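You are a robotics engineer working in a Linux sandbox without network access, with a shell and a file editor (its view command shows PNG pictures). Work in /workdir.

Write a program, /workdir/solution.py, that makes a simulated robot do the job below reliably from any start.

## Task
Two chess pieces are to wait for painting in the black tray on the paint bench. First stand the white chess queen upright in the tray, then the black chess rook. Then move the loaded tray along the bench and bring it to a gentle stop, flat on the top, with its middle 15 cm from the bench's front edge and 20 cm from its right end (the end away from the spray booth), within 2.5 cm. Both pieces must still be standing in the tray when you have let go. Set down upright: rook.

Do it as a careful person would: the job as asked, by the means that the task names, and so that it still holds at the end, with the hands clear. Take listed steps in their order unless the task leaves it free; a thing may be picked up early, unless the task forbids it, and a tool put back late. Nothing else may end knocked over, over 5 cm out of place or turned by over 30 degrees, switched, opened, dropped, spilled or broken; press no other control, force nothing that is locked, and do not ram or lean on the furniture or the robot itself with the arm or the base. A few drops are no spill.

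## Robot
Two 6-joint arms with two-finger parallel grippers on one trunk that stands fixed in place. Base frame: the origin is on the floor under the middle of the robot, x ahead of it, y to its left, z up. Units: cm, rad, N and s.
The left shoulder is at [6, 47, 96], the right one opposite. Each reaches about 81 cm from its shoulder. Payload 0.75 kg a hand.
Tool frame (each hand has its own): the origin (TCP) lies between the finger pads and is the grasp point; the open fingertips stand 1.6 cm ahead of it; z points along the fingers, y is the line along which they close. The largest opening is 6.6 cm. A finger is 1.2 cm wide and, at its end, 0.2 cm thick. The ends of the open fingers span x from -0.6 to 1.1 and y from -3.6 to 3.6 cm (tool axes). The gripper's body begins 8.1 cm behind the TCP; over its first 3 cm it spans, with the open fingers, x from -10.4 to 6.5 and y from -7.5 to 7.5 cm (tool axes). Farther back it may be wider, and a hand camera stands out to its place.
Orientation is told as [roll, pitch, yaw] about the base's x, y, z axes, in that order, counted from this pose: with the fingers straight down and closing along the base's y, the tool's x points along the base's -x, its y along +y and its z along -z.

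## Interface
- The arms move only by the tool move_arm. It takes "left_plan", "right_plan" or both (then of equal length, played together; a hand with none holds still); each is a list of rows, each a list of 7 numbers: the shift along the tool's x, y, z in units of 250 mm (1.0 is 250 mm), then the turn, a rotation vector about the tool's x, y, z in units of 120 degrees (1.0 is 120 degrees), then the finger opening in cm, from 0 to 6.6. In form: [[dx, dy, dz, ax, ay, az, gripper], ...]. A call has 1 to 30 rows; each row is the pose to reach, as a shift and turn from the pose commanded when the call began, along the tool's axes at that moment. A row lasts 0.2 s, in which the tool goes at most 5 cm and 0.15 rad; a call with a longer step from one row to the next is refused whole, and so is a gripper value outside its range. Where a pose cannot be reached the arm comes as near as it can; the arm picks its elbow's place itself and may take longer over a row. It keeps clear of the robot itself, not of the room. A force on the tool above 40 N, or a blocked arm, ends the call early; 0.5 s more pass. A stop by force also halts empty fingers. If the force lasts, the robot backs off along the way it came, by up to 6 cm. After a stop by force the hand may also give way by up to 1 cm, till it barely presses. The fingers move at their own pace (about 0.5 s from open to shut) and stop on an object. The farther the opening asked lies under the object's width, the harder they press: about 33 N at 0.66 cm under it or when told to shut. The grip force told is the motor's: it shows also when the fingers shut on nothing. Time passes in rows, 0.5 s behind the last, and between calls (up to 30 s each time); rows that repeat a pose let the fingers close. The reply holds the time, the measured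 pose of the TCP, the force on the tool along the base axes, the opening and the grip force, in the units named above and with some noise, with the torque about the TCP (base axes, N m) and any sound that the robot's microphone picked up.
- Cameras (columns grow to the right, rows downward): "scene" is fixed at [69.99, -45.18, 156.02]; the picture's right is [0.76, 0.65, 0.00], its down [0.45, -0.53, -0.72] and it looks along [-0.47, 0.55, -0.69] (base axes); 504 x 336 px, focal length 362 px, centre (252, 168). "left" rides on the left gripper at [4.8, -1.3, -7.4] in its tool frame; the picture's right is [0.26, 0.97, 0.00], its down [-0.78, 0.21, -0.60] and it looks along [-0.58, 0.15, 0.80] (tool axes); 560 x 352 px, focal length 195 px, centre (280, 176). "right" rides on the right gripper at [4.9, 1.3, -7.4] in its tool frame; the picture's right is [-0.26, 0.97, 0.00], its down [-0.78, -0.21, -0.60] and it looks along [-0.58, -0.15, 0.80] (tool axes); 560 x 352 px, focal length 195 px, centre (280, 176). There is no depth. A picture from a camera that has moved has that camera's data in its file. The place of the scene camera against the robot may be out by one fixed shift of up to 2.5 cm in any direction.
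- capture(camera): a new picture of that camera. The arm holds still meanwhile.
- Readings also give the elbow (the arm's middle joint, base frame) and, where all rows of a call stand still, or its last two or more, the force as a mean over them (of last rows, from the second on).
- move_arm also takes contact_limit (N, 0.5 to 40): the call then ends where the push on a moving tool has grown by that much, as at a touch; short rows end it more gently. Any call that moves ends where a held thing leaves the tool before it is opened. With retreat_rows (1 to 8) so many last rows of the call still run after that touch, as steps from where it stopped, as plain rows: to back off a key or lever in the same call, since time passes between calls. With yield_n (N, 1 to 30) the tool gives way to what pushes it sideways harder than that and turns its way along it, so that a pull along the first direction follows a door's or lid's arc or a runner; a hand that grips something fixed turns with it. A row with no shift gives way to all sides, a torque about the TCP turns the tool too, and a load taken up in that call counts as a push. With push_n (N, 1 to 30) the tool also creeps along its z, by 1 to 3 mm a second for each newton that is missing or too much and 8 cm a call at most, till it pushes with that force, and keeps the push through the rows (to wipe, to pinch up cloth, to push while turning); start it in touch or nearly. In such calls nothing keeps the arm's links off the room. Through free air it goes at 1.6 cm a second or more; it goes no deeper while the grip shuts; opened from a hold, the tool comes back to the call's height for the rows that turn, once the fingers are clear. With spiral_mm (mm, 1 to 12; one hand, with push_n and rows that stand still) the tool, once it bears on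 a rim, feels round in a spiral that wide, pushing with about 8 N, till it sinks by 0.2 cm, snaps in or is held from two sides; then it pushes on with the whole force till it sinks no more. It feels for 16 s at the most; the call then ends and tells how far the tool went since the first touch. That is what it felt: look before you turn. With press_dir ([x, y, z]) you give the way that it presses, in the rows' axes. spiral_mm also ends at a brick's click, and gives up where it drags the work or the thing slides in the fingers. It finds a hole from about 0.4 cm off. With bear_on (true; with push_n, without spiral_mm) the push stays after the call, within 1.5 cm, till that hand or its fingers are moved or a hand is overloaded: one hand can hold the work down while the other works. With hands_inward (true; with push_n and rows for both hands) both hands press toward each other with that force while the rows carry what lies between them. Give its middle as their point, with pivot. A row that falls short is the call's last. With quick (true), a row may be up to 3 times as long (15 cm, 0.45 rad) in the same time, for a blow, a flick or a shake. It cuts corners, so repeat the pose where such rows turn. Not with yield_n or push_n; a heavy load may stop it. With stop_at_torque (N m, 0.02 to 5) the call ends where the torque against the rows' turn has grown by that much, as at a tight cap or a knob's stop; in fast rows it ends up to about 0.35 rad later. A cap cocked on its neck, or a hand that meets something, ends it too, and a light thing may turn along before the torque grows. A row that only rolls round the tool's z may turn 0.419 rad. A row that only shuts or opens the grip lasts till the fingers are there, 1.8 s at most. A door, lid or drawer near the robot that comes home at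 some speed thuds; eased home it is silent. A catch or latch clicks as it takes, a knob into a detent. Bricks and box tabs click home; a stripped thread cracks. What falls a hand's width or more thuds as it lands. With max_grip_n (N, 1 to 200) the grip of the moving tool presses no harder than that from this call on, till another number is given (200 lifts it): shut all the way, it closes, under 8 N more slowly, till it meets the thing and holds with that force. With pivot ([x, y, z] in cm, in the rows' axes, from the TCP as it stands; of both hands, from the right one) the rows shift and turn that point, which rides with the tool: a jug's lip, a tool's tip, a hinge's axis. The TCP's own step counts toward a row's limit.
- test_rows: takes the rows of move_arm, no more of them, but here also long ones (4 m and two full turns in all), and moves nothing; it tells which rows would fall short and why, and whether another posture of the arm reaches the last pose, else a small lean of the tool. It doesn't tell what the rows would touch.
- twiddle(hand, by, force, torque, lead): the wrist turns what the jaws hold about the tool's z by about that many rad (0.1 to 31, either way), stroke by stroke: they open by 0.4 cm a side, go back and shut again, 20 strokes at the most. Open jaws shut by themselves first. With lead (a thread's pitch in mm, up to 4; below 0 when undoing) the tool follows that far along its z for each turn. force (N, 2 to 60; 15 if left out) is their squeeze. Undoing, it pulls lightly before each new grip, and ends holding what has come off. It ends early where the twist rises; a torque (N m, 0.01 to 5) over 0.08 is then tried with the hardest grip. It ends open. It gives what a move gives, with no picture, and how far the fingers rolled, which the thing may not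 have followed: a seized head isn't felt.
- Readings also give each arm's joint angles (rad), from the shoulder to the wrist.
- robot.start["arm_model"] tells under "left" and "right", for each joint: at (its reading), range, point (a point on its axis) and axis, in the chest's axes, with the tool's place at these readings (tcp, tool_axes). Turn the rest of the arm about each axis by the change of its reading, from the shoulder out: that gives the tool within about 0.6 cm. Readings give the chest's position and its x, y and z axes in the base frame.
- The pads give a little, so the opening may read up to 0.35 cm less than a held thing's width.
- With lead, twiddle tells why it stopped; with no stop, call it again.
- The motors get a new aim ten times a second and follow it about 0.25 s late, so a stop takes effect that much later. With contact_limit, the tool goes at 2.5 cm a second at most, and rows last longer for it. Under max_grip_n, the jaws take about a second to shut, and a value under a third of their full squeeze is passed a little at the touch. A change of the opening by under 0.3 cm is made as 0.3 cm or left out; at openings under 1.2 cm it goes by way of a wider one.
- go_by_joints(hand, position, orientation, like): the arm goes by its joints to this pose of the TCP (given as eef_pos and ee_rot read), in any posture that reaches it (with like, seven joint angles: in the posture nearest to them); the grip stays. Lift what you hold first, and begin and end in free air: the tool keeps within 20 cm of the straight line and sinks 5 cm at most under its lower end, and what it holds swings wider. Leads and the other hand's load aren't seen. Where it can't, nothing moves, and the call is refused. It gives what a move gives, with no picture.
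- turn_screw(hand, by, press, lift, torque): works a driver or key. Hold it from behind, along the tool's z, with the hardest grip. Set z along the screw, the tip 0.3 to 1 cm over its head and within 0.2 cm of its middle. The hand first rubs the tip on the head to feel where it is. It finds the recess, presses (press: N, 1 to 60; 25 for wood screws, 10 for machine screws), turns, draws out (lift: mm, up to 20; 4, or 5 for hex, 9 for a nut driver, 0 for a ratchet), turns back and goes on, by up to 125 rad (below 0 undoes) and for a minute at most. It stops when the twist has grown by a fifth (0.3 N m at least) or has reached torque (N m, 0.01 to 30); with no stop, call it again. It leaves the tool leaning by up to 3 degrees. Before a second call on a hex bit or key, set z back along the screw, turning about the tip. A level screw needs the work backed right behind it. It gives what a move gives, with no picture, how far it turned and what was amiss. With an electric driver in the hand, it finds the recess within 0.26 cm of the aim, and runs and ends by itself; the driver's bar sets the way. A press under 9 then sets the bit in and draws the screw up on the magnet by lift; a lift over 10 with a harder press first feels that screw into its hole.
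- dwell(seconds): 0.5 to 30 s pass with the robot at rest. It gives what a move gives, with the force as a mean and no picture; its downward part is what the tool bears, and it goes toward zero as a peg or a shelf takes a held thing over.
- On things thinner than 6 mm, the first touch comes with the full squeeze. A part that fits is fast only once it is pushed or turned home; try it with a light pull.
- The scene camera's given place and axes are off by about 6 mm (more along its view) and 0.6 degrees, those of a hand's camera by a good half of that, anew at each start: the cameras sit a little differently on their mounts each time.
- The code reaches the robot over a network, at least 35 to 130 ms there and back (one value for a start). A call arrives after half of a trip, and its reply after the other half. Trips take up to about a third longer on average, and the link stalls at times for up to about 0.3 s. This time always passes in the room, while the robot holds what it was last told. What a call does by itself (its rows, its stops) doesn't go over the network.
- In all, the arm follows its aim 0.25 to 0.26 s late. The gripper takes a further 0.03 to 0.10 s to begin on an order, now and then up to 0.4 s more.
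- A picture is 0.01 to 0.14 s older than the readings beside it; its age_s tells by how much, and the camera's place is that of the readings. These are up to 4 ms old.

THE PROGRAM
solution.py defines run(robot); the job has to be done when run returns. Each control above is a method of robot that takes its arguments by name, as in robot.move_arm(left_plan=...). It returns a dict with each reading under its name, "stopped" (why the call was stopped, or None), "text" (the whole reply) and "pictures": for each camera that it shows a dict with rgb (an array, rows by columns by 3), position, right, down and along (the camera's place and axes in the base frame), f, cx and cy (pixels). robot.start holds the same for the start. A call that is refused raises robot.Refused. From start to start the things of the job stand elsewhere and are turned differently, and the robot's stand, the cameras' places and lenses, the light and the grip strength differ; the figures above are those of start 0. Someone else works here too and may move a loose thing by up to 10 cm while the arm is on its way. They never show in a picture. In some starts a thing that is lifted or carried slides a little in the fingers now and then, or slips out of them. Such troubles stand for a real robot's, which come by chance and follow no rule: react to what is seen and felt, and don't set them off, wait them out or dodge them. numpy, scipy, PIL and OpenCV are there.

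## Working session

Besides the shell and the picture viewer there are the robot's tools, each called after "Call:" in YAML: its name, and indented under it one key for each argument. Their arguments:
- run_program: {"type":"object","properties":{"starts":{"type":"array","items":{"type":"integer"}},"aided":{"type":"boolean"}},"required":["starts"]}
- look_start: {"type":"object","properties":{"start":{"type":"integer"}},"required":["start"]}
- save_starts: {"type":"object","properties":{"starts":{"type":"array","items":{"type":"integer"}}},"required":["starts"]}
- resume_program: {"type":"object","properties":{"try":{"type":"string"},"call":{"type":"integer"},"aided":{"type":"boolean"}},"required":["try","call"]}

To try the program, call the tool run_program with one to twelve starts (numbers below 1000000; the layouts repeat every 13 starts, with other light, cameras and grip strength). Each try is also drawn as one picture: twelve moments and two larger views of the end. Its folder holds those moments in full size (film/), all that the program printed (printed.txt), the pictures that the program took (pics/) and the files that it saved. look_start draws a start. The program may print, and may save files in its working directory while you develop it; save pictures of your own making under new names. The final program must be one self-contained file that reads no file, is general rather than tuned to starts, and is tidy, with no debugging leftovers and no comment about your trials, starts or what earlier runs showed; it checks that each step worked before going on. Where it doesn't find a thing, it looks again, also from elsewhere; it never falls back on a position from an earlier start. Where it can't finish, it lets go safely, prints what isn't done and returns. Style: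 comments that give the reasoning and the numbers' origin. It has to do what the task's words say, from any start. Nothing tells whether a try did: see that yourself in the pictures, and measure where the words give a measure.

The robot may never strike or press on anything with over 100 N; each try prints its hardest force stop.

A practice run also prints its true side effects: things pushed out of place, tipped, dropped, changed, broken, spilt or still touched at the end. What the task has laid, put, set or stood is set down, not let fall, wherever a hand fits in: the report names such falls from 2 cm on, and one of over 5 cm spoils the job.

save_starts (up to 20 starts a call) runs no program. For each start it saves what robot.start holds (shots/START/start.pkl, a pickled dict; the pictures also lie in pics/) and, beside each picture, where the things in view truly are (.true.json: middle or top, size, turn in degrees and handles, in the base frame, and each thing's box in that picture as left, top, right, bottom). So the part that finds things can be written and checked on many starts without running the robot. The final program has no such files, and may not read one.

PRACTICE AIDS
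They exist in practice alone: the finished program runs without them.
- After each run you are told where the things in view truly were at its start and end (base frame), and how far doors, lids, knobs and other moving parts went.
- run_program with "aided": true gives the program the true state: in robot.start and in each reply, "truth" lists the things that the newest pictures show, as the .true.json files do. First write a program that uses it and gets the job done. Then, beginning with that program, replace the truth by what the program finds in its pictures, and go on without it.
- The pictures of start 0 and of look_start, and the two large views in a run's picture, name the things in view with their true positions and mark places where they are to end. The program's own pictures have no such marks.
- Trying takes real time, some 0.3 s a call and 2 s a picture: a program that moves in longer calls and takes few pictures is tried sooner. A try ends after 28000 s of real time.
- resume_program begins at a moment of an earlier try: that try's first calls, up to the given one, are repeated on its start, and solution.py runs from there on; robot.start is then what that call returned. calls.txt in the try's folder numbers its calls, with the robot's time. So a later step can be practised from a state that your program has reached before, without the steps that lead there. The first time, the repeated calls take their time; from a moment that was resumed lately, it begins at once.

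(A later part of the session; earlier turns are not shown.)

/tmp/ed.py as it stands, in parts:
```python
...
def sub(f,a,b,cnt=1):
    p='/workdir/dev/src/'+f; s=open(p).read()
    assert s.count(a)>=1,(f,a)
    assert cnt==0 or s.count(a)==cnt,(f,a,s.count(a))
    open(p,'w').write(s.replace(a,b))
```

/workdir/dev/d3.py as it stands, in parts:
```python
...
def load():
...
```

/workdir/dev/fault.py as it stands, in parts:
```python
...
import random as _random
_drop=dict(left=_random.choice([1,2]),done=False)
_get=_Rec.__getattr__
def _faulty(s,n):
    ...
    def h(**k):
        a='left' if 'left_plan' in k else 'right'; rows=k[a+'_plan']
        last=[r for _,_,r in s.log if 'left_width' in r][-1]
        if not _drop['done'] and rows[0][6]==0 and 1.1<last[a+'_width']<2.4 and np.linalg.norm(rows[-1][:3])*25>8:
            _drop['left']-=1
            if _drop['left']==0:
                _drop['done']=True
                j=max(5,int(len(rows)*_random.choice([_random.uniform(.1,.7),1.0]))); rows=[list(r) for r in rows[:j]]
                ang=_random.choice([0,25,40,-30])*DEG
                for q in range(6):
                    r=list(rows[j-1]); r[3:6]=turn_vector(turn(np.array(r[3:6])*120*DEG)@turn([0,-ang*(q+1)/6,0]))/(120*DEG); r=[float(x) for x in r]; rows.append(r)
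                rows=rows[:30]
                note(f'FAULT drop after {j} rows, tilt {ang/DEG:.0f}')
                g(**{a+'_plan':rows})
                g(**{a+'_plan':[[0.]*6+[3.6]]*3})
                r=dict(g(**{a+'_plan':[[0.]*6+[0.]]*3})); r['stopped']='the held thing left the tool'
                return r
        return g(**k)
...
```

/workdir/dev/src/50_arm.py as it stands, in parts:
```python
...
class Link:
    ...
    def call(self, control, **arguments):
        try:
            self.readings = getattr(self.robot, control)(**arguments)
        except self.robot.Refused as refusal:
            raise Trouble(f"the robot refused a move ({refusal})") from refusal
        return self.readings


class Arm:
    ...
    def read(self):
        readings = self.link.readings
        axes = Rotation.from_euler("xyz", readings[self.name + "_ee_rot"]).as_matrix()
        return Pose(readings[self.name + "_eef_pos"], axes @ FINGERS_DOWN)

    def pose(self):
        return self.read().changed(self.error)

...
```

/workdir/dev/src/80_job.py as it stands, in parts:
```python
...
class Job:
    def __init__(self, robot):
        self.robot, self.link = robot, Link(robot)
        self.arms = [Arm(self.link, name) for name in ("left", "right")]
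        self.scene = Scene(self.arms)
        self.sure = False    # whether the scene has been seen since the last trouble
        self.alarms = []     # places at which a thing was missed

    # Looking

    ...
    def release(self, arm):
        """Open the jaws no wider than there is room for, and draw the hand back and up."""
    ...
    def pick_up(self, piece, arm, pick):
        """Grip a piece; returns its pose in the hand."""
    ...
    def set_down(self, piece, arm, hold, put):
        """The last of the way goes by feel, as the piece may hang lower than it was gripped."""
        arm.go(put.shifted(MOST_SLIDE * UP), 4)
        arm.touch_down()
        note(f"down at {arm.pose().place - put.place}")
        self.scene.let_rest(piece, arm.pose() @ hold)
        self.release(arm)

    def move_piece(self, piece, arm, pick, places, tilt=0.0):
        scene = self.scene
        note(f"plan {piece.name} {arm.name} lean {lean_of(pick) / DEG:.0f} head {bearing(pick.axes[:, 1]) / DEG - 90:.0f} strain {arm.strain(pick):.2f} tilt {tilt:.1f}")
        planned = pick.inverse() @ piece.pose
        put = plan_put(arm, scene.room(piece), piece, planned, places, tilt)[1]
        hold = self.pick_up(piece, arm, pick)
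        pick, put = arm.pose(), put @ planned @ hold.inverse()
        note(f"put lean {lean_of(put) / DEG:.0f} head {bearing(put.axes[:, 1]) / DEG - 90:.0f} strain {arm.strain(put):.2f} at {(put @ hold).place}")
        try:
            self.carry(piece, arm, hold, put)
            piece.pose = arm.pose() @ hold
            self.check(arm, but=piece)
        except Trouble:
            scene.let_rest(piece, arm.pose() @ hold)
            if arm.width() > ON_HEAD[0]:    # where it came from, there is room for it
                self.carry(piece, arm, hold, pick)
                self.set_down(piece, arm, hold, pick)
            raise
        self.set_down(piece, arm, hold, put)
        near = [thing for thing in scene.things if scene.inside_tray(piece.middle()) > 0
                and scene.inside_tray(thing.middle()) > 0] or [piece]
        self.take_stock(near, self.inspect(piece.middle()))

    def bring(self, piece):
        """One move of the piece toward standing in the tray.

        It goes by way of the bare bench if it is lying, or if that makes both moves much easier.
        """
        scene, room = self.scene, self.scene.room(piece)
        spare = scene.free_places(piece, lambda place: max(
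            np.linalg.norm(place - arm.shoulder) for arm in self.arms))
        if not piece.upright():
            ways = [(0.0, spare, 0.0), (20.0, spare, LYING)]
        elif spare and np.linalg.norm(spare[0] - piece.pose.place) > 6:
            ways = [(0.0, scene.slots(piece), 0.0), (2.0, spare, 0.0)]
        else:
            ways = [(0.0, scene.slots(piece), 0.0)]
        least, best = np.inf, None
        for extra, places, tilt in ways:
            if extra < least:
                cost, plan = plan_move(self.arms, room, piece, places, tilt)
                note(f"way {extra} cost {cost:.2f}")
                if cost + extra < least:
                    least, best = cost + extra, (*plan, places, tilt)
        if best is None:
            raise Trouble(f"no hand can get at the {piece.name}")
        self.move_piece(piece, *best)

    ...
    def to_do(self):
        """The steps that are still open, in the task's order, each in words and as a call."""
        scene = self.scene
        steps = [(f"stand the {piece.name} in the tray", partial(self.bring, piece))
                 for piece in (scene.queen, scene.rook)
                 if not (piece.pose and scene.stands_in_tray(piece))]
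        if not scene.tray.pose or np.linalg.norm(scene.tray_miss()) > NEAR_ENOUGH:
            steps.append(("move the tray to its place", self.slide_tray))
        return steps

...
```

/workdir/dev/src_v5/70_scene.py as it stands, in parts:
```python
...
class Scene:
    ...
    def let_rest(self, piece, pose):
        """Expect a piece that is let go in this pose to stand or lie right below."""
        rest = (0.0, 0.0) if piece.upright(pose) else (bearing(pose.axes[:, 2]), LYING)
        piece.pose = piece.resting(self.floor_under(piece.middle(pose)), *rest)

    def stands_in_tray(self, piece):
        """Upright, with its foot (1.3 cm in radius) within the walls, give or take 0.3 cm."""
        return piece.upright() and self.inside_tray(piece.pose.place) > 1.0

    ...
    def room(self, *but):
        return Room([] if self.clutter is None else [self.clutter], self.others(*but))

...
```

```bash
cd /workdir/dev; cat > g5.py <<'EOF'
import pickle,glob,numpy as np
out=[]
for f in sorted(glob.glob('/workdir/runs/0[23]*/log.pkl')):
    run=f.split('/')[-2]
    if run<'022': continue
    L=pickle.load(open(f,'rb'))
    for a in('left','right'):
        z0=None
        for i,(n,k,r) in enumerate(L):
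            if n=='move_arm' and a+'_plan' in k:
                held=k[a+'_plan'][-1][6]==0 and r[a+'_width']>1.1
                z=r[a+'_eef_pos'][2]
                if held and z0 is None: z0,top=z,z
                elif held: top=max(top,z)
                elif z0 is not None: out.append((round(top-z0,1),run,i)); z0=None
h=np.array([o[0] for o in out]); print(len(h),np.histogram(h,[0,3,4,4.5,5,5.5,6,7,8,12])); print([o for o in out if o[0]>5.6])
EOF
python g5.py
```

```text
131 (array([ 3,  0,  4, 74, 23,  5,  4, 18,  0]), array([ 0. ,  3. ,  4. ,  4.5,  5. ,  5.5,  6. ,  7. ,  8. , 12. ]))
[(7.6, '022_start123', 86), (7.5, '022_start124', 89), (7.4, '022_start132', 66), (7.7, '023_start135', 67), (7.4, '023_start138', 65), (7.4, '023_start143', 111), (7.1, '023_start145', 69), (7.2, '023_start146', 65), (5.7, '028_start307', 134), (6.0, '028_start307', 214), (5.7, '028_start307', 275), (5.7, '028_start307', 330), (6.4, '028_start307', 475), (6.7, '028_start307', 44), (7.6, '028_start307', 80), (7.4, '029_start307', 41), (6.0, '030_start147', 58), (7.2, '030_start148', 100), (7.0, '030_start149', 80), (7.4, '030_start149', 150), (7.5, '030_start149', 119), (5.8, '030_start150', 34), (7.7, '030_start155', 99), (7.4, '030_start156', 150), (7.5, '030_start158', 101), (7.3, '030_start158', 159)]
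```

```bash
cd /workdir/dev; cat > /tmp/e.py <<'EOF'
exec(open('/tmp/ed.py').read())
sub('80_job.py','''        self.alarms = []     # places at which a thing was missed
''','''        self.alarms = []     # places at which a thing was missed
        self.aloft = None    # a piece that was picked up and has not been set down since
''')
sub('80_job.py','''        hold = self.pick_up(piece, arm, pick)
''','''        hold, self.aloft = self.pick_up(piece, arm, pick), piece
''')
sub('80_job.py','''        self.scene.let_rest(piece, arm.pose() @ hold)
        self.release(arm)
''','''        self.scene.let_rest(piece, arm.pose() @ hold)
        self.aloft = None
        self.release(arm)
''')
sub('80_job.py','''        scene, room = self.scene, self.scene.room(piece)
''','''        scene, room, self.aloft = self.scene, self.scene.room(piece), None
''')
sub('80_job.py','''        """The steps that are still open, in the task's order, each in words and as a call."""
''','''        """The steps that are still open, in the task's order, each in words and as a call.

        A piece that slipped and landed in the tray on its foot has still to be set down properly.
        """
''')
sub('80_job.py','''                 if not (piece.pose and scene.stands_in_tray(piece))]''','''                 if piece is self.aloft or not (piece.pose and scene.stands_in_tray(piece))]''')
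EOF
python /tmp/e.py
sed -i 's/_random.choice(\[0,25,40,-30\])/_random.choice([35,-35,-45])/; s/_random.choice(\[_random.uniform(.1,.7),1.0\])/_random.choice([_random.uniform(.1,.5),_random.uniform(.1,.7),1.0])/; s/left=_random.choice(\[1,2\])/left=_random.choice([1,2,2])/' fault.py; python mk.py dev fault
```

```text
1759 lines
```

Call:
run_program:
  starts: [159,160,161,162,163,164,165,166,167,168,169,170]

```text
start 159: the program ran to its end; ended at 898 s after 373 calls; force stops 0; side effects: none; picture: runs/031_start159/film.png
truly, at the start (base frame, cm): printed queen middle [41.1, -1.9, 92.9], turned -42.0 degrees; vat top [48.2, 10.3, 90.4], turned 90.0 degrees; printed rook middle [41.6, -8.3, 92.3], turned -168.0 degrees; resin vat middle [48.2, 10.3, 91.5], turned 90.0 degrees; paint bench front top top [43.5, 12.5, 90.0], turned -90.0 degrees; printed mount middle [55.0, -19.5, 91.0], turned 90.0 degrees; sponge middle [62.0, -10.0, 91.6]; paint bench second drawer middle [50.0, 7.3, 76.8], slid to 0.0 (shut 0.0, open 36.0)
truly, at the end (base frame, cm): printed queen middle [44.8, -7.4, 93.3], turned 4.0 degrees; vat top [44.6, -4.9, 90.4], turned 92.0 degrees; printed rook middle [45.3, -2.1, 92.7], turned 170.0 degrees; resin vat middle [44.6, -4.9, 91.5], turned 92.0 degrees; paint bench front top top [43.5, 12.5, 90.0], turned -90.0 degrees; printed mount middle [55.0, -19.5, 91.0], turned 90.0 degrees
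truly, parts that move: paint bench second drawer slides from 0 (shut) to 360 (open) mm: 0 at the start, 0 to 0 on the way, 0 at the end; spray cleaner trigger turns from 0 (shut) to 20 (open) degrees: -0 at the start, -0 to -0 on the way, -0 at the end
Setback: the left arm was stopped: the held thing left the tool.
Setback: the left arm was stopped: stopped in row 4 (left hand): the held thing left the tool; the commanded pose is now the measured one.
Setback: the right arm was stopped: stopped in row 6 (right hand): the held thing left the tool; the commanded pose is now the measured one.
Setback: the left arm was stopped: stopped in row 6 (left hand): the held thing left the tool; the commanded pose is now the measured one.
Done.

start 160: the program ran to its end; ended at 519 s after 221 calls; force stops 0; side effects: none; picture: runs/031_start160/film.png
truly, at the start (base frame, cm): printed queen middle [50.4, -11.2, 92.9], turned 128.0 degrees; vat top [49.6, 12.4, 90.4], turned 90.0 degrees; printed rook middle [63.0, -6.3, 92.3], turned 163.0 degrees; resin vat middle [49.6, 12.4, 91.5], turned 90.0 degrees; paint bench front top top [48.5, 7.5, 90.0], turned -90.0 degrees; paint bench second drawer middle [55.0, 2.3, 76.8], slid to 0.0 (shut 0.0, open 36.0)
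truly, at the end (base frame, cm): printed queen middle [48.5, -11.4, 93.3], turned 50.0 degrees; vat top [48.9, -9.1, 90.4], turned 85.0 degrees; printed rook middle [49.2, -6.2, 92.7], turned 158.0 degrees; resin vat middle [48.9, -9.1, 91.5], turned 85.0 degrees; paint bench front top top [48.5, 7.5, 90.0], turned -90.0 degrees; printed mount middle [60.2, -24.5, 91.0], turned 90.0 degrees
truly, parts that move: paint bench second drawer slides from 0 (shut) to 360 (open) mm: 0 at the start, 0 to 0 on the way, 0 at the end; spray cleaner trigger turns from 0 (shut) to 20 (open) degrees: -0 at the start, -0 to -0 on the way, -0 at the end
Setback: the right arm was stopped: the held thing left the tool.
Done.

start 161: the program ran to its end; ended at 423 s after 184 calls; force stops 0; side effects: none; picture: runs/031_start161/film.png
truly, at the start (base frame, cm): printed queen middle [48.4, 9.4, 92.9], turned -46.0 degrees; vat top [38.4, 18.6, 90.4], turned 90.0 degrees; printed rook middle [41.8, 1.8, 92.3], turned 151.0 degrees; resin vat middle [38.4, 18.6, 91.5], turned 90.0 degrees; paint bench front top top [38.5, 17.5, 90.0], turned -90.0 degrees; printed mount middle [52.4, -14.5, 91.0], turned 90.0 degrees; sponge middle [57.0, -5.0, 91.6]; paint bench second drawer middle [45.0, 12.3, 76.8], slid to 0.0 (shut 0.0, open 36.0)
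truly, at the end (base frame, cm): printed queen middle [39.1, -2.2, 93.3], turned -53.0 degrees; vat top [39.3, 0.2, 90.4], turned 86.0 degrees; printed rook middle [39.8, 3.0, 92.7], turned 74.0 degrees; resin vat middle [39.3, 0.2, 91.5], turned 86.0 degrees; paint bench front top top [38.5, 17.5, 90.0], turned -90.0 degrees; printed mount middle [52.4, -14.5, 91.0], turned 90.0 degrees
truly, parts that move: paint bench second drawer slides from 0 (shut) to 360 (open) mm: 0 at the start, 0 to 0 on the way, 0 at the end; spray cleaner trigger turns from 0 (shut) to 20 (open) degrees: -0 at the start, -0 to -0 on the way, -0 at the end
Setback: the left arm was stopped: the held thing left the tool.
Done.

start 162: the program crashed; ended at 321 s after 144 calls; force stops 0; side effects: chess piece tipped; printed rook was let fall 4 cm into its place; picture: runs/031_start162/film.png
truly, at the start (base frame, cm): printed queen middle [46.5, 1.0, 92.9], turned -115.0 degrees; vat top [35.9, 32.6, 90.4], turned 90.0 degrees; printed rook middle [41.6, 0.7, 92.3], turned 82.0 degrees; resin vat middle [35.9, 32.6, 91.5], turned 90.0 degrees; paint bench front top top [38.5, 17.5, 90.0], turned -90.0 degrees; printed mount middle [50.5, -14.5, 91.0], turned 90.0 degrees; sponge middle [57.0, -5.0, 91.6]; paint bench second drawer middle [45.0, 12.3, 76.8], slid to 0.0 (shut 0.0, open 36.0)
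truly, at the end (base frame, cm): printed queen middle [36.1, 30.1, 93.3], turned -128.0 degrees; vat top [35.9, 32.6, 90.4], turned 90.0 degrees; printed rook middle [31.6, 2.3, 91.0], turned 118.0 degrees; resin vat middle [35.9, 32.6, 91.5], turned 90.0 degrees; paint bench front top top [38.5, 17.5, 90.0], turned -90.0 degrees; printed mount middle [50.5, -14.5, 91.0], turned 90.0 degrees; sponge middle [57.0, -5.0, 91.6]; paint bench second drawer middle [45.0, 12.3, 76.8], slid to 0.0 (shut 0.0, open 36.0)
truly, parts that move: paint bench second drawer slides from 0 (shut) to 360 (open) mm: 0 at the start, 0 to 0 on the way, 0 at the end; spray cleaner trigger turns from 0 (shut) to 20 (open) degrees: -0 at the start, -0 to -0 on the way, -0 at the end
Setback: the rook is not where it was.
Setback: the left arm was stopped: the held thing left the tool.
Setback: the rook has slipped out of the fingers.
Traceback (most recent call last):
  File "solution.py", line 1728, in run
    try: _run(r)
         ~~~~^^^
  File "solution.py", line 1706, in run
    job.work()
    ~~~~~~~~^^
  File "solution.py", line 1675, in work
    self.free_hands()
    ~~~~~~~~~~~~~~~^^
  File "solution.py", line 1665, in free_hands
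    arm.touch_down()
    ~~~~~~~~~~~~~~^^
  File "solution.py", line 958, in touch_down
    note(f"touch {self.pose().place - before.place} F {self.link.readings[self.name + '_mean force']} w {self.width()}")
                                                       ~~~~~~~~~~~~~~~~~~^^^^^^^^^^^^^^^^^^^^^^^^^^^
KeyError: 'left_mean force'

start 163: the program ran to its end; ended at 527 s after 228 calls; force stops 0; side effects: none; picture: runs/031_start163/film.png
truly, at the start (base frame, cm): printed queen middle [51.1, 6.6, 92.9], turned 75.0 degrees; vat top [39.9, 34.1, 90.4], turned 90.0 degrees; printed rook middle [43.7, -16.0, 92.3], turned 48.0 degrees; resin vat middle [39.9, 34.1, 91.5], turned 90.0 degrees; paint bench front top top [38.5, 17.5, 90.0], turned -90.0 degrees; printed mount middle [50.3, -14.5, 91.0], turned 90.0 degrees; sponge middle [57.0, -5.0, 91.6]; paint bench second drawer middle [45.0, 12.3, 76.8], slid to 0.0 (shut 0.0, open 36.0)
truly, at the end (base frame, cm): printed queen middle [39.5, -2.0, 93.3], turned 110.0 degrees; vat top [39.7, 0.1, 90.4], turned 89.0 degrees; printed rook middle [39.9, 3.6, 92.7], turned 68.0 degrees; resin vat middle [39.7, 0.1, 91.5], turned 89.0 degrees; paint bench front top top [38.5, 17.5, 90.0], turned -90.0 degrees; printed mount middle [50.3, -14.5, 91.0], turned 90.0 degrees
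truly, parts that move: paint bench second drawer slides from 0 (shut) to 360 (open) mm: 0 at the start, 0 to 0 on the way, 0 at the end; spray cleaner trigger turns from 0 (shut) to 20 (open) degrees: -0 at the start, -0 to -0 on the way, -0 at the end
Setback: the left arm was stopped: the held thing left the tool.
Done.

start 164: the program ran to its end; ended at 403 s after 183 calls; force stops 0; side effects: none; picture: runs/031_start164/film.png
truly, at the start (base frame, cm): printed queen middle [37.2, -3.0, 92.9], turned 116.0 degrees; vat top [55.4, 13.9, 90.4], turned 90.0 degrees; printed rook middle [35.9, 1.8, 92.3], turned 131.0 degrees; resin vat middle [55.4, 13.9, 91.5], turned 90.0 degrees; paint bench front top top [48.5, 12.5, 90.0], turned -90.0 degrees; printed mount middle [48.7, -19.5, 91.0], turned 90.0 degrees; sponge middle [67.0, -10.0, 91.6]; paint bench second drawer middle [55.0, 7.3, 76.8], slid to 0.0 (shut 0.0, open 36.0)
truly, at the end (base frame, cm): printed queen middle [50.3, -7.4, 93.3], turned -96.0 degrees; vat top [49.9, -4.9, 90.4], turned 90.0 degrees; printed rook middle [50.1, -2.3, 92.7], turned 119.0 degrees; resin vat middle [49.9, -4.9, 91.5], turned 90.0 degrees; paint bench front top top [48.5, 12.5, 90.0], turned -90.0 degrees; printed mount middle [48.7, -19.5, 91.0], turned 90.0 degrees
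truly, parts that move: paint bench second drawer slides from 0 (shut) to 360 (open) mm: 0 at the start, 0 to 0 on the way, 0 at the end; spray cleaner trigger turns from 0 (shut) to 20 (open) degrees: -0 at the start, -0 to -0 on the way, -0 at the end
Setback: the tray is not where it was.
Setback: the left arm was stopped: the held thing left the tool.
Done.

start 165: the program ran to its end; ended at 432 s after 183 calls; force stops 0; side effects: none; picture: runs/031_start165/film.png
truly, at the start (base frame, cm): printed queen middle [42.6, -2.3, 92.9], turned -33.0 degrees; vat top [35.2, 17.2, 90.4], turned 90.0 degrees; printed rook middle [36.5, -6.7, 92.3], turned -69.0 degrees; resin vat middle [35.2, 17.2, 91.5], turned 90.0 degrees; paint bench front top top [38.5, 12.5, 90.0], turned -90.0 degrees; printed mount middle [48.3, -19.5, 91.0], turned 90.0 degrees; sponge middle [57.0, -10.0, 91.6]; paint bench second drawer middle [45.0, 7.3, 76.8], slid to 0.0 (shut 0.0, open 36.0)
truly, at the end (base frame, cm): printed queen middle [38.3, -7.3, 93.3], turned 97.0 degrees; vat top [39.0, -5.2, 90.4], turned 88.0 degrees; printed rook middle [39.4, -2.0, 92.7], turned -90.0 degrees; resin vat middle [39.0, -5.2, 91.5], turned 88.0 degrees; paint bench front top top [38.5, 12.5, 90.0], turned -90.0 degrees; printed mount middle [48.3, -19.5, 91.0], turned 90.0 degrees
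truly, parts that move: paint bench second drawer slides from 0 (shut) to 360 (open) mm: 0 at the start, 0 to 0 on the way, 0 at the end; spray cleaner trigger turns from 0 (shut) to 20 (open) degrees: -0 at the start, -0 to -0 on the way, -0 at the end
Setback: the left arm was stopped: the held thing left the tool.
Done.

start 166: the program ran to its end; ended at 429 s after 187 calls; force stops 0; side effects: none; picture: runs/031_start166/film.png
truly, at the start (base frame, cm): printed queen middle [45.2, -3.1, 92.9], turned 69.0 degrees; vat top [50.8, 16.5, 90.4], turned 90.0 degrees; printed rook middle [52.6, 3.6, 92.3], turned -6.0 degrees; resin vat middle [50.8, 16.5, 91.5], turned 90.0 degrees; paint bench front top top [38.5, 12.5, 90.0], turned -90.0 degrees; printed mount middle [52.0, -19.5, 91.0], turned 90.0 degrees; sponge middle [57.0, -10.0, 91.6]; paint bench second drawer middle [45.0, 7.3, 76.8], slid to 0.0 (shut 0.0, open 36.0)
truly, at the end (base frame, cm): printed queen middle [40.5, -7.7, 93.3], turned 66.0 degrees; vat top [39.9, -5.0, 90.4], turned 89.0 degrees; printed rook middle [41.0, -1.9, 92.7], turned 84.0 degrees; resin vat middle [39.9, -5.0, 91.5], turned 89.0 degrees; paint bench front top top [38.5, 12.5, 90.0], turned -90.0 degrees; printed mount middle [52.0, -19.5, 91.0], turned 90.0 degrees; spray booth power switch middle [54.9, 57.0, 120.9], turned to -11.0 degrees (shut -11.0, open 11.0)
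truly, parts that move: paint bench second drawer slides from 0 (shut) to 360 (open) mm: 0 at the start, 0 to 0 on the way, 0 at the end; spray booth power switch turns from -11 (shut) to 11 (open) degrees: -11 at the start, -11 to -11 on the way, -11 at the end; spray cleaner trigger turns from 0 (shut) to 20 (open) degrees: -0 at the start, -0 to -0 on the way, -0 at the end
Setback: the left arm was stopped: the held thing left the tool.
Done.

start 167: the program ran to its end; ended at 315 s after 143 calls; force stops 0; side effects: none; picture: runs/031_start167/film.png
truly, at the start (base frame, cm): printed queen middle [40.1, -2.9, 92.9], turned -21.0 degrees; vat top [57.1, 13.7, 90.4], turned 90.0 degrees; printed rook middle [45.7, -5.7, 92.3], turned 76.0 degrees; resin vat middle [57.1, 13.7, 91.5], turned 90.0 degrees; paint bench front top top [43.5, 12.5, 90.0], turned -90.0 degrees; printed mount middle [56.1, -19.5, 91.0], turned 90.0 degrees; sponge middle [62.0, -10.0, 91.6]; paint bench second drawer middle [50.0, 7.3, 76.8], slid to 0.0 (shut 0.0, open 36.0)
truly, at the end (base frame, cm): printed queen middle [45.2, -7.5, 93.3], turned -20.0 degrees; vat top [44.8, -4.9, 90.4], turned 92.0 degrees; printed rook middle [45.1, -2.2, 92.7], turned 80.0 degrees; resin vat middle [44.8, -4.9, 91.5], turned 92.0 degrees; paint bench front top top [43.5, 12.5, 90.0], turned -90.0 degrees; printed mount middle [56.1, -19.5, 91.0], turned 90.0 degrees
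truly, parts that move: paint bench second drawer slides from 0 (shut) to 360 (open) mm: 0 at the start, 0 to 0 on the way, 0 at the end; spray cleaner trigger turns from 0 (shut) to 20 (open) degrees: -0 at the start, -0 to -0 on the way, -0 at the end
Setback: the left arm was stopped: the held thing left the tool.
Setback: the left arm has fallen short.
Done.

start 168: the simulator could not run this start; take another

start 169: the program ran to its end; ended at 419 s after 189 calls; force stops 0; side effects: none; picture: runs/031_start169/film.png
truly, at the start (base frame, cm): printed queen middle [25.6, 10.1, 92.9], turned -157.0 degrees; vat top [45.9, 12.9, 90.4], turned 90.0 degrees; printed rook middle [42.1, -10.7, 92.3], turned 168.0 degrees; resin vat middle [45.9, 12.9, 91.5], turned 90.0 degrees; paint bench front top top [38.5, 12.5, 90.0], turned -90.0 degrees; printed mount middle [40.5, -19.5, 91.0], turned 90.0 degrees; sponge middle [57.0, -10.0, 91.6]; paint bench second drawer middle [45.0, 7.3, 76.8], slid to 0.0 (shut 0.0, open 36.0)
truly, at the end (base frame, cm): printed queen middle [40.0, -7.6, 93.3], turned -142.0 degrees; vat top [39.8, -4.7, 90.4], turned 89.0 degrees; printed rook middle [40.4, -1.9, 92.7], turned 72.0 degrees; resin vat middle [39.8, -4.7, 91.5], turned 89.0 degrees; paint bench front top top [38.5, 12.5, 90.0], turned -90.0 degrees; printed mount middle [40.5, -19.5, 91.0], turned 90.0 degrees; spray booth power switch middle [54.9, 57.0, 120.9], turned to -11.0 degrees (shut -11.0, open 11.0)
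truly, parts that move: paint bench second drawer slides from 0 (shut) to 360 (open) mm: 0 at the start, 0 to 0 on the way, 0 at the end; spray booth power switch turns from -11 (shut) to 11 (open) degrees: -11 at the start, -11 to -11 on the way, -11 at the end; spray cleaner trigger turns from 0 (shut) to 20 (open) degrees: -0 at the start, -0 to -0 on the way, -0 at the end
Setback: the left arm was stopped: the held thing left the tool.
Setback: the right arm was stopped: stopped in row 15 (right hand): the held thing left the tool; the commanded pose is now the measured one.
Done.

start 170: the program ran to its end; ended at 494 s after 214 calls; force stops 0; side effects: none; picture: runs/031_start170/film.png
truly, at the start (base frame, cm): printed queen middle [53.9, 1.7, 92.9], turned 86.0 degrees; vat top [48.9, 18.6, 90.4], turned 90.0 degrees; printed rook middle [49.7, -12.8, 92.3], turned 139.0 degrees; resin vat middle [48.9, 18.6, 91.5], turned 90.0 degrees; paint bench front top top [43.5, 12.5, 90.0], turned -90.0 degrees; printed mount middle [55.0, -19.5, 91.0], turned 90.0 degrees; sponge middle [62.0, -10.0, 91.6]; paint bench second drawer middle [50.0, 7.3, 76.8], slid to 0.0 (shut 0.0, open 36.0)
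truly, at the end (base frame, cm): printed queen middle [44.2, -7.8, 93.3], turned 98.0 degrees; vat top [44.5, -5.1, 90.4], turned 88.0 degrees; printed rook middle [44.8, -1.9, 92.7], turned 59.0 degrees; resin vat middle [44.5, -5.1, 91.5], turned 88.0 degrees; paint bench front top top [43.5, 12.5, 90.0], turned -90.0 degrees; printed mount middle [55.0, -19.5, 91.0], turned 90.0 degrees
truly, parts that move: paint bench second drawer slides from 0 (shut) to 360 (open) mm: 0 at the start, 0 to 0 on the way, 0 at the end; spray cleaner trigger turns from 0 (shut) to 20 (open) degrees: -0 at the start, -0 to -0 on the way, -0 at the end
Setback: the rook is not where it was.
Setback: the left arm was stopped: the held thing left the tool.
Done.
```

```bash
cd /workdir/dev; grep -v "go miss\|hypothesis\|glance\| look " ../runs/031_start162/notes.txt | cut -c1-150 | awk '/FAULT/{f=1} f'; python - <<'EOF'
import pickle
L=pickle.load(open('/workdir/runs/031_start162/log.pkl','rb'))
for i in range(len(L)-14,len(L)):
    n,k,r=L[i]
    if n=='move_arm': print(i,{a:(len(v),v[-1][6]) if 'plan' in a else v for a,v in k.items() if a!='press_dir'},r['t'],r['left_eef_pos'],r['left_width'],r['left_gripper_force'],r['left_force'],r['stopped'])
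    else: print(i,n)
print(L[-1][2]['text'][:900])
EOF
```

```text
[83] FAULT drop after 15 rows, tilt 35
[86] trouble Trouble('the left arm was stopped: the held thing left the tool')
[107] follow tray [ 0.03 -0.03] 0.76 shown 2.01
[107] follow queen [-0.05  0.01] 0.98 shown 1.73
[107] find rook [54.9  27.25 91.12] axis [-0.52  0.85 -0.09] 0.68 shown 3.87
[107] way 0.0 cost inf
[107] way 20.0 cost 0.84
[107] plan rook left lean 25 head -59 strain 0.47 tilt 1.7
[111] follow rook [0.07 0.18] 0.60 shown 0.86
[112] at pick [-0.11  0.02 -0.06] F [3.4, 0.2, 6.3]
[113] touch [ 0.06 -0.02 -0.26] F [1.15, 0.94, 8.03] w 3.16
[114] touch [0. 0. 0.] F [-1.3, 1.76, 8.21] w 3.16
[115] grip 1.48
[115] put lean 25 head -0 strain 0.73 at [36.29 -0.   91.32]
[120] touch [ 0.15 -0.07 -1.26] F [0.4, -4.21, 5.99] w 1.48
[121] touch [-0.01 -0.01  0.  ] F [0.24, -5.0, 8.19] w 1.48
[121] down at [0.   0.   0.01]
[133] find rook [34.18  0.11 91.12] axis [-1.    0.02 -0.09] 0.61 shown 3.00
[133] way 0.0 cost 2.38
[133] plan rook left lean 45 head -1 strain 0.78 tilt 0.0
[136] follow rook [-0.26 -0.09] 0.73 shown 0.82
[140] at pick [-0.05  0.16 -0.23] F [3.3, -19.9, -2.5]
[141] touch [ 0.   -0.08 -0.08] F [-0.18, -12.36, 4.62] w 3.3
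[142] grip 1.48
[142] put lean -49 head -209 strain 0.44 at [34. -0. 90.]
[143] trouble Trouble('the rook has slipped out of the fingers')
131 capture
132 {'left_plan': (18, 6.6)} 298.1 [31.01, 0.37, 102.24] 6.6 0.0 [-8.2, 22.2, -8.7] None
133 capture
134 {'left_plan': (12, 6.6)} 307.6 [27.25, 0.14, 97.07] 6.6 0.0 [1.1, 0.2, 4.9] None
135 {'left_plan': (3, 3.2000000000000037)} 309.0 [27.24, 0.18, 97.03] 3.18 0.1 [0.3, 2.1, 3.5] None
136 capture
137 {'left_plan': (7, 3.2000000000000037)} 311.5 [31.71, -0.86, 92.84] 3.18 0.1 [-3.1, 8.0, 2.3] None
138 {'left_plan': (2, 3.2000000000000037)} 312.5 [31.66, -0.28, 92.3] 3.18 0.0 [-1.5, 5.3, 1.9] None
139 {'left_plan': (2, 3.2000000000000037)} 313.5 [31.85, -0.71, 92.93] 3.18 0.1 [0.1, 0.4, -6.3] None
140 {'left_plan': (2, 3.2000000000000037)} 314.4 [31.67, -0.37, 92.39] 3.18 0.0 [3.3, -19.9, -2.5] None
141 {'left_plan': (9, 3.2000000000000037), 'push_n': 3.0} 316.8 [31.67, -0.45, 92.31] 3.3 2.4 [-2.6, -10.0, 10.7] None
142 {'left_plan': (3, 0.0), 'max_grip_n': 20.0} 318.2 [31.77, -0.54, 92.32] 1.48 21.8 [-1.7, -5.4, 6.6] None
143 {'left_plan': (6, 0.0)} 320.0 [31.71, -0.57, 96.89] 0.52 0.0 [-0.3, -0.9, -7.7] None
144 {'left_plan': (9, 0.0), 'push_n': 3.0} 320.6 [31.71, -0.57, 96.92] 0.0 17.6 [1.6, -8.1, 2.5] stopped in row 1 (left hand): the held thing left the tool; the commanded pose is now the measured one
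t: 320.6
left_eef_pos: [31.71, -0.57, 96.92]
left_ee_rot: [-0.046, -0.822, 0.002]
left_force: [1.6, -8.1, 2.5]
left_torque: [0.16, 0.1, 0.17]
left_width: 0.0
left_gripper_force: 17.6
left_joint angles: [1.337, 0.492, 0.0, 1.388, -0.876, 1.148, 1.649]
left_elbow: [10.52, 28.08, 119.59]
right_eef_pos: [21.66, -36.49, 110.58]
right_ee_rot: [0.096, -0.182, 0.487]
right_force: [0.8, 0.0, -0.3]
right_torque: [0.04, 0.0, 0.03]
right_width: 6.6
right_gripper_force: 0.1
right_joint angles: [0.49, -0.672, 0.0, 2.009, 0.094, 1.623, 0.009]
right_elbow: [-6.31, -53.6, 123.2]
left joints allow a turn about the tool's z of: [4.712, -1.396]
chest position: [-0.01, 0.0, 96.01]
chest axes: [[1.0, 0.0, 0.0], [0.0, 1.0, 0.0], [0.0, 0.0, 1.0]]
stopped in row 1 (left hand): the held thing left the tool; the commanded pose is now the measured one
```

```bash
cd /workdir/runs; for s in 159 160 161 163 164 165 166 167 169 170; do echo == $s; grep -v "go miss\|hypothesis\|glance\| look \|touch\|way\|follow\|at pick\|down at\|slid\|pinch" 031_start$s/notes.txt | cut -c1-110 | awk '/FAULT/{f=1} f' ; done
```

```text
== 159
[33] FAULT drop after 5 rows, tilt -35
[36] trouble Trouble('the left arm was stopped: the held thing left the tool')
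[55] find queen [50.43  9.25 91.58] axis [ 0.85 -0.51 -0.09] 0.92 shown 6.38
[55] plan queen left lean 35 head -31 strain 0.12 tilt 1.7
[63] grip 1.9
[63] put lean 36 head -119 strain 0.79 at [41.44  0.5  91.43]
[82] find queen [40.17 -2.58 91.18] axis [-0.49 -0.87 -0.09] 0.83 shown 3.00
[82] plan queen left lean 25 head -29 strain 0.32 tilt 1.7
[90] grip 5.82
[90] put lean 25 head -90 strain 0.42 at [42.89 -2.   91.43]
[108] find queen [40.33 -2.57 91.18] axis [-1.   -0.   -0.09] 0.82 shown 3.00
[108] plan queen left lean 45 head 0 strain 0.74 tilt 0.0
[116] grip 1.59
[116] put lean -50 head -209 strain 0.37 at [40. -2. 90.]
[142] plan queen left lean 35 head -60 strain 0.06 tilt 0.0
[150] grip 1.66
[150] put lean 35 head -45 strain 0.02 at [48.38  7.18 90.4 ]
[155] trouble Trouble('the left arm was stopped: stopped in row 4 (left hand): the held thing left the tool; t
[176] find queen [50.54 13.83 91.58] axis [-0.14  0.99 -0.09] 0.91 shown 5.83
[176] plan queen left lean 35 head -82 strain 0.58 tilt 1.7
[186] grip 1.85
[186] put lean 34 head -0 strain 0.69 at [42.89 -2.   91.43]
[205] find queen [39.96 -2.02 91.18] axis [-0.99 -0.05 -0.09] 0.82 shown 3.00
[205] plan queen right lean 45 head 3 strain 0.69 tilt 0.0
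[212] grip 1.62
[212] put lean -50 head -150 strain 0.34 at [40. -2. 90.]
[213] trouble Trouble('the right arm was stopped: stopped in row 6 (right hand): the held thing left the tool;
[236] find queen [39.28 -1.2  91.18] axis [-1.    0.   -0.09] 0.82 shown 4.60
[236] plan queen left lean 45 head -0 strain 0.74 tilt 0.0
[244] grip 1.62
[244] put lean -50 head -210 strain 0.36 at [40. -2. 90.]
[245] trouble Trouble('the left arm was stopped: stopped in row 6 (left hand): the held thing left the tool; t
[266] find queen [38.98 -1.31 91.18] axis [-1.   -0.03 -0.09] 0.82 shown 4.70
[266] plan queen left lean 45 head 2 strain 0.77 tilt 0.0
[274] grip 1.62
[274] put lean -50 head -210 strain 0.36 at [40. -2. 90.]
[300] plan queen left lean 35 head -60 strain 0.06 tilt 0.0
[307] grip 1.68
[307] put lean 35 head -45 strain 0.03 at [48.54  7.53 90.4 ]
[325] plan rook left lean 45 head -45 strain 0.23 tilt 0.0
[332] grip 1.69
[332] put lean 45 head -60 strain 0.29 at [48.33 12.69 90.4 ]
[357] grip 0.61
== 160
[34] FAULT drop after 5 rows, tilt -35
[37] trouble Trouble('the right arm was stopped: the held thing left the tool')
[58] find queen [ 48.61 -15.19  91.18] axis [ 0.93 -0.36 -0.09] 0.88 shown 5.13
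[58] plan queen right lean 15 head -21 strain 0.65 tilt 1.7
[66] grip 1.68
[66] put lean 15 head -210 strain 1.17 at [ 46.5  -13.44  91.43]
[85] find queen [ 43.76 -11.8   91.18] axis [-0.84  0.53 -0.09] 0.85 shown 3.00
[85] plan queen left lean 45 head -32 strain 0.67 tilt 0.0
[93] grip 1.63
[93] put lean -49 head -195 strain 0.49 at [44. -0. 90.]
[120] plan queen left lean 35 head -60 strain 0.12 tilt 0.0
[126] grip 1.68
[126] put lean 35 head -45 strain 0.06 at [49.86 10.14 90.4 ]
[144] plan rook right lean 45 head 30 strain 0.93 tilt 0.0
[152] grip 1.54
[152] put lean 45 head 45 strain 0.07 at [44. -2. 90.]
[173] plan rook left lean 35 head -45 strain 0.09 tilt 0.0
[181] grip 1.61
[181] put lean 35 head -60 strain 0.32 at [49.72 15.2  90.4 ]
[205] grip 0.6
== 161
[53] FAULT drop after 5 rows, tilt -35
[56] trouble Trouble('the left arm was stopped: the held thing left the tool')
[75] find rook [47.92  5.67 91.12] axis [ 0.7  -0.71 -0.09] 0.67 shown 6.63
[75] plan rook left lean 25 head -45 strain 0.14 tilt 1.7
[83] grip 1.46
[83] put lean 26 head -135 strain 0.87 at [35.62  1.62 91.32]
[102] find rook [33.74  0.09 91.12] axis [-0.69 -0.72 -0.09] 0.63 shown 3.00
[102] plan rook right lean 45 head 47 strain 0.19 tilt 0.0
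[110] grip 1.53
[110] put lean -49 head -150 strain 0.42 at [34.  0. 90.]
[135] plan rook left lean 25 head -60 strain 0.02 tilt 0.0
[142] grip 1.77
[142] put lean 25 head -60 strain 0.29 at [38.71 21.21 90.4 ]
[168] grip 0.6
== 163
[31] FAULT drop after 10 rows, tilt 35
[34] trouble Trouble('the left arm was stopped: the held thing left the tool')
[53] find queen [53.23 18.25 91.18] axis [ 0.99 -0.09 -0.09] 0.91 shown 4.72
[53] plan queen left lean 25 head -5 strain 0.31 tilt 1.7
[62] grip 1.62
[62] put lean 26 head -135 strain 0.88 at [36.04  2.04 91.43]
[80] find queen [34.04 -0.03 91.18] axis [-0.7  -0.71 -0.09] 0.85 shown 3.00
[80] plan queen right lean 45 head 45 strain 0.21 tilt 0.0
[88] grip 1.65
[88] put lean -49 head -150 strain 0.42 at [34.  0. 90.]
[114] plan queen left lean 25 head -60 strain 0.01 tilt 0.0
[121] grip 1.77
[121] put lean 25 head -29 strain 0.06 at [40.4  31.26 90.4 ]
[137] plan rook right lean 25 head 45 strain 0.07 tilt 0.0
[145] grip 1.68
[145] put lean 25 head 59 strain 0.00 at [34.  0. 90.]
[161] plan rook left lean 25 head -60 strain 0.01 tilt 0.0
[168] grip 1.74
[168] put lean 25 head -44 strain 0.37 at [40.39 36.5  90.4 ]
[193] grip 0.61
[212] grip 0.38
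== 164
[58] FAULT drop after 5 rows, tilt -45
[61] trouble Trouble('the left arm was stopped: the held thing left the tool')
[81] find queen [37.94 -3.18 91.18] axis [-0.81 -0.58 -0.09] 0.82 shown 4.36
[81] plan queen right lean 45 head 36 strain 0.27 tilt 0.0
[88] grip 1.67
[88] put lean -49 head -166 strain 0.48 at [44. -4. 90.]
[113] plan queen left lean 35 head -60 strain 0.20 tilt 0.0
[121] grip 1.61
[121] put lean 35 head -45 strain 0.12 at [55.4  11.08 90.4 ]
[138] plan rook left lean 25 head -45 strain 0.07 tilt 0.0
[144] grip 1.67
[144] put lean 25 head -60 strain 0.34 at [55.17 16.17 90.4 ]
[167] grip 0.59
== 165
[31] FAULT drop after 9 rows, tilt -35
[34] trouble Trouble('the left arm was stopped: the held thing left the tool')
[53] find queen [36.95 13.55 91.58] axis [ 0.23 -0.97 -0.09] 0.74 shown 4.28
[53] plan queen left lean 25 head -77 strain 0.36 tilt 1.7
[62] grip 1.65
[62] put lean 26 head -135 strain 0.88 at [36.04  2.04 91.43]
[79] find queen [33.57 -0.53 91.18] axis [-0.73 -0.67 -0.09] 0.84 shown 3.00
[79] plan queen right lean 45 head 43 strain 0.25 tilt 0.0
[86] grip 1.65
[86] put lean -50 head -150 strain 0.42 at [34. -0. 90.]
[111] plan queen left lean 25 head -60 strain 0.01 tilt 0.0
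[119] grip 1.78
[119] put lean 25 head -45 strain 0.03 at [35.2  14.88 90.4 ]
[135] plan rook left lean 35 head -60 strain 0.01 tilt 0.0
[142] grip 1.58
[142] put lean 35 head -75 strain 0.46 at [35.37 19.81 90.4 ]
[167] grip 0.63
== 166
[57] FAULT drop after 5 rows, tilt 35
[60] trouble Trouble('the left arm was stopped: the held thing left the tool')
[80] find rook [55.94  0.91 91.12] axis [-0.64 -0.76 -0.09] 0.67 shown 7.98
[80] plan rook left lean 35 head -40 strain 0.89 tilt 1.7
[88] grip 4.68
[88] put lean 37 head -90 strain 0.41 at [36.29 -0.   91.32]
[106] find rook [33.93 -0.56 91.12] axis [-1.   -0.03 -0.09] 0.60 shown 3.00
[106] plan rook right lean 45 head 2 strain 0.78 tilt 0.0
[114] grip 1.43
[114] put lean -50 head -151 strain 0.43 at [34. -0. 90.]
[139] plan rook left lean 25 head -60 strain 0.01 tilt 0.0
[147] grip 1.71
[147] put lean 25 head -60 strain 0.35 at [50.92 18.7  90.4 ]
[170] grip 0.62
== 167
[31] FAULT drop after 18 rows, tilt -45
[34] trouble Trouble('the left arm was stopped: the held thing left the tool')
[36] trouble Trouble('the left arm has fallen short')
[54] find queen [54.69 12.17 93.3 ] axis [0. 0. 1.] 0.81 shown 6.58
[54] plan queen left lean 35 head 0 strain 0.45 tilt 0.0
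[61] grip 1.72
[61] put lean 35 head -30 strain 0.10 at [57.08 10.85 90.4 ]
[77] plan rook left lean 45 head -60 strain 0.12 tilt 0.0
[83] grip 1.64
[83] put lean 45 head -60 strain 0.38 at [57.23 16.03 90.4 ]
[108] grip 0.59
[127] grip 0.39
== 169
[56] FAULT drop after 9 rows, tilt -35
[59] trouble Trouble('the left arm was stopped: the held thing left the tool')
[78] find rook [30.98 -0.26 91.12] axis [-0.31 -0.95 -0.09] 0.70 shown 2.15
[78] plan rook right lean 45 head 72 strain 0.16 tilt 0.0
[86] grip 1.35
[86] put lean -48 head -149 strain 0.40 at [34.  0. 90.]
[88] trouble Trouble('the right arm was stopped: stopped in row 15 (right hand): the held thing left the tool;
[110] find rook [34.7  -0.71 91.12] axis [-0.62 -0.78 -0.09] 0.66 shown 3.62
[110] plan rook right lean 45 head 52 strain 0.10 tilt 0.0
[117] grip 1.51
[117] put lean -49 head -150 strain 0.43 at [34. -0. 90.]
[142] plan rook left lean 25 head -60 strain 0.01 tilt 0.0
[150] grip 1.67
[150] put lean 25 head -45 strain 0.08 at [45.99 15.51 90.4 ]
[172] grip 0.59
== 170
[84] FAULT drop after 8 rows, tilt -35
[87] trouble Trouble('the left arm was stopped: the held thing left the tool')
[106] find rook [44.99  6.6  91.12] axis [ 0.78  0.62 -0.09] 0.65 shown 5.22
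[106] plan rook right lean 45 head 38 strain 0.21 tilt 1.7
[113] grip 1.99
[113] put lean 46 head -225 strain 0.99 at [39.62 -1.62 91.32]
[133] find rook [37.78  0.02 91.12] axis [-0.72  0.69 -0.09] 0.62 shown 3.00
[133] plan rook left lean 45 head -44 strain 0.18 tilt 0.0
[142] grip 1.67
[142] put lean -49 head -210 strain 0.38 at [38. -0. 90.]
[167] plan rook left lean 25 head -60 strain 0.05 tilt 0.0
[173] grip 1.78
[173] put lean 25 head -60 strain 0.36 at [48.96 21.29 90.4 ]
[197] grip 0.6
```

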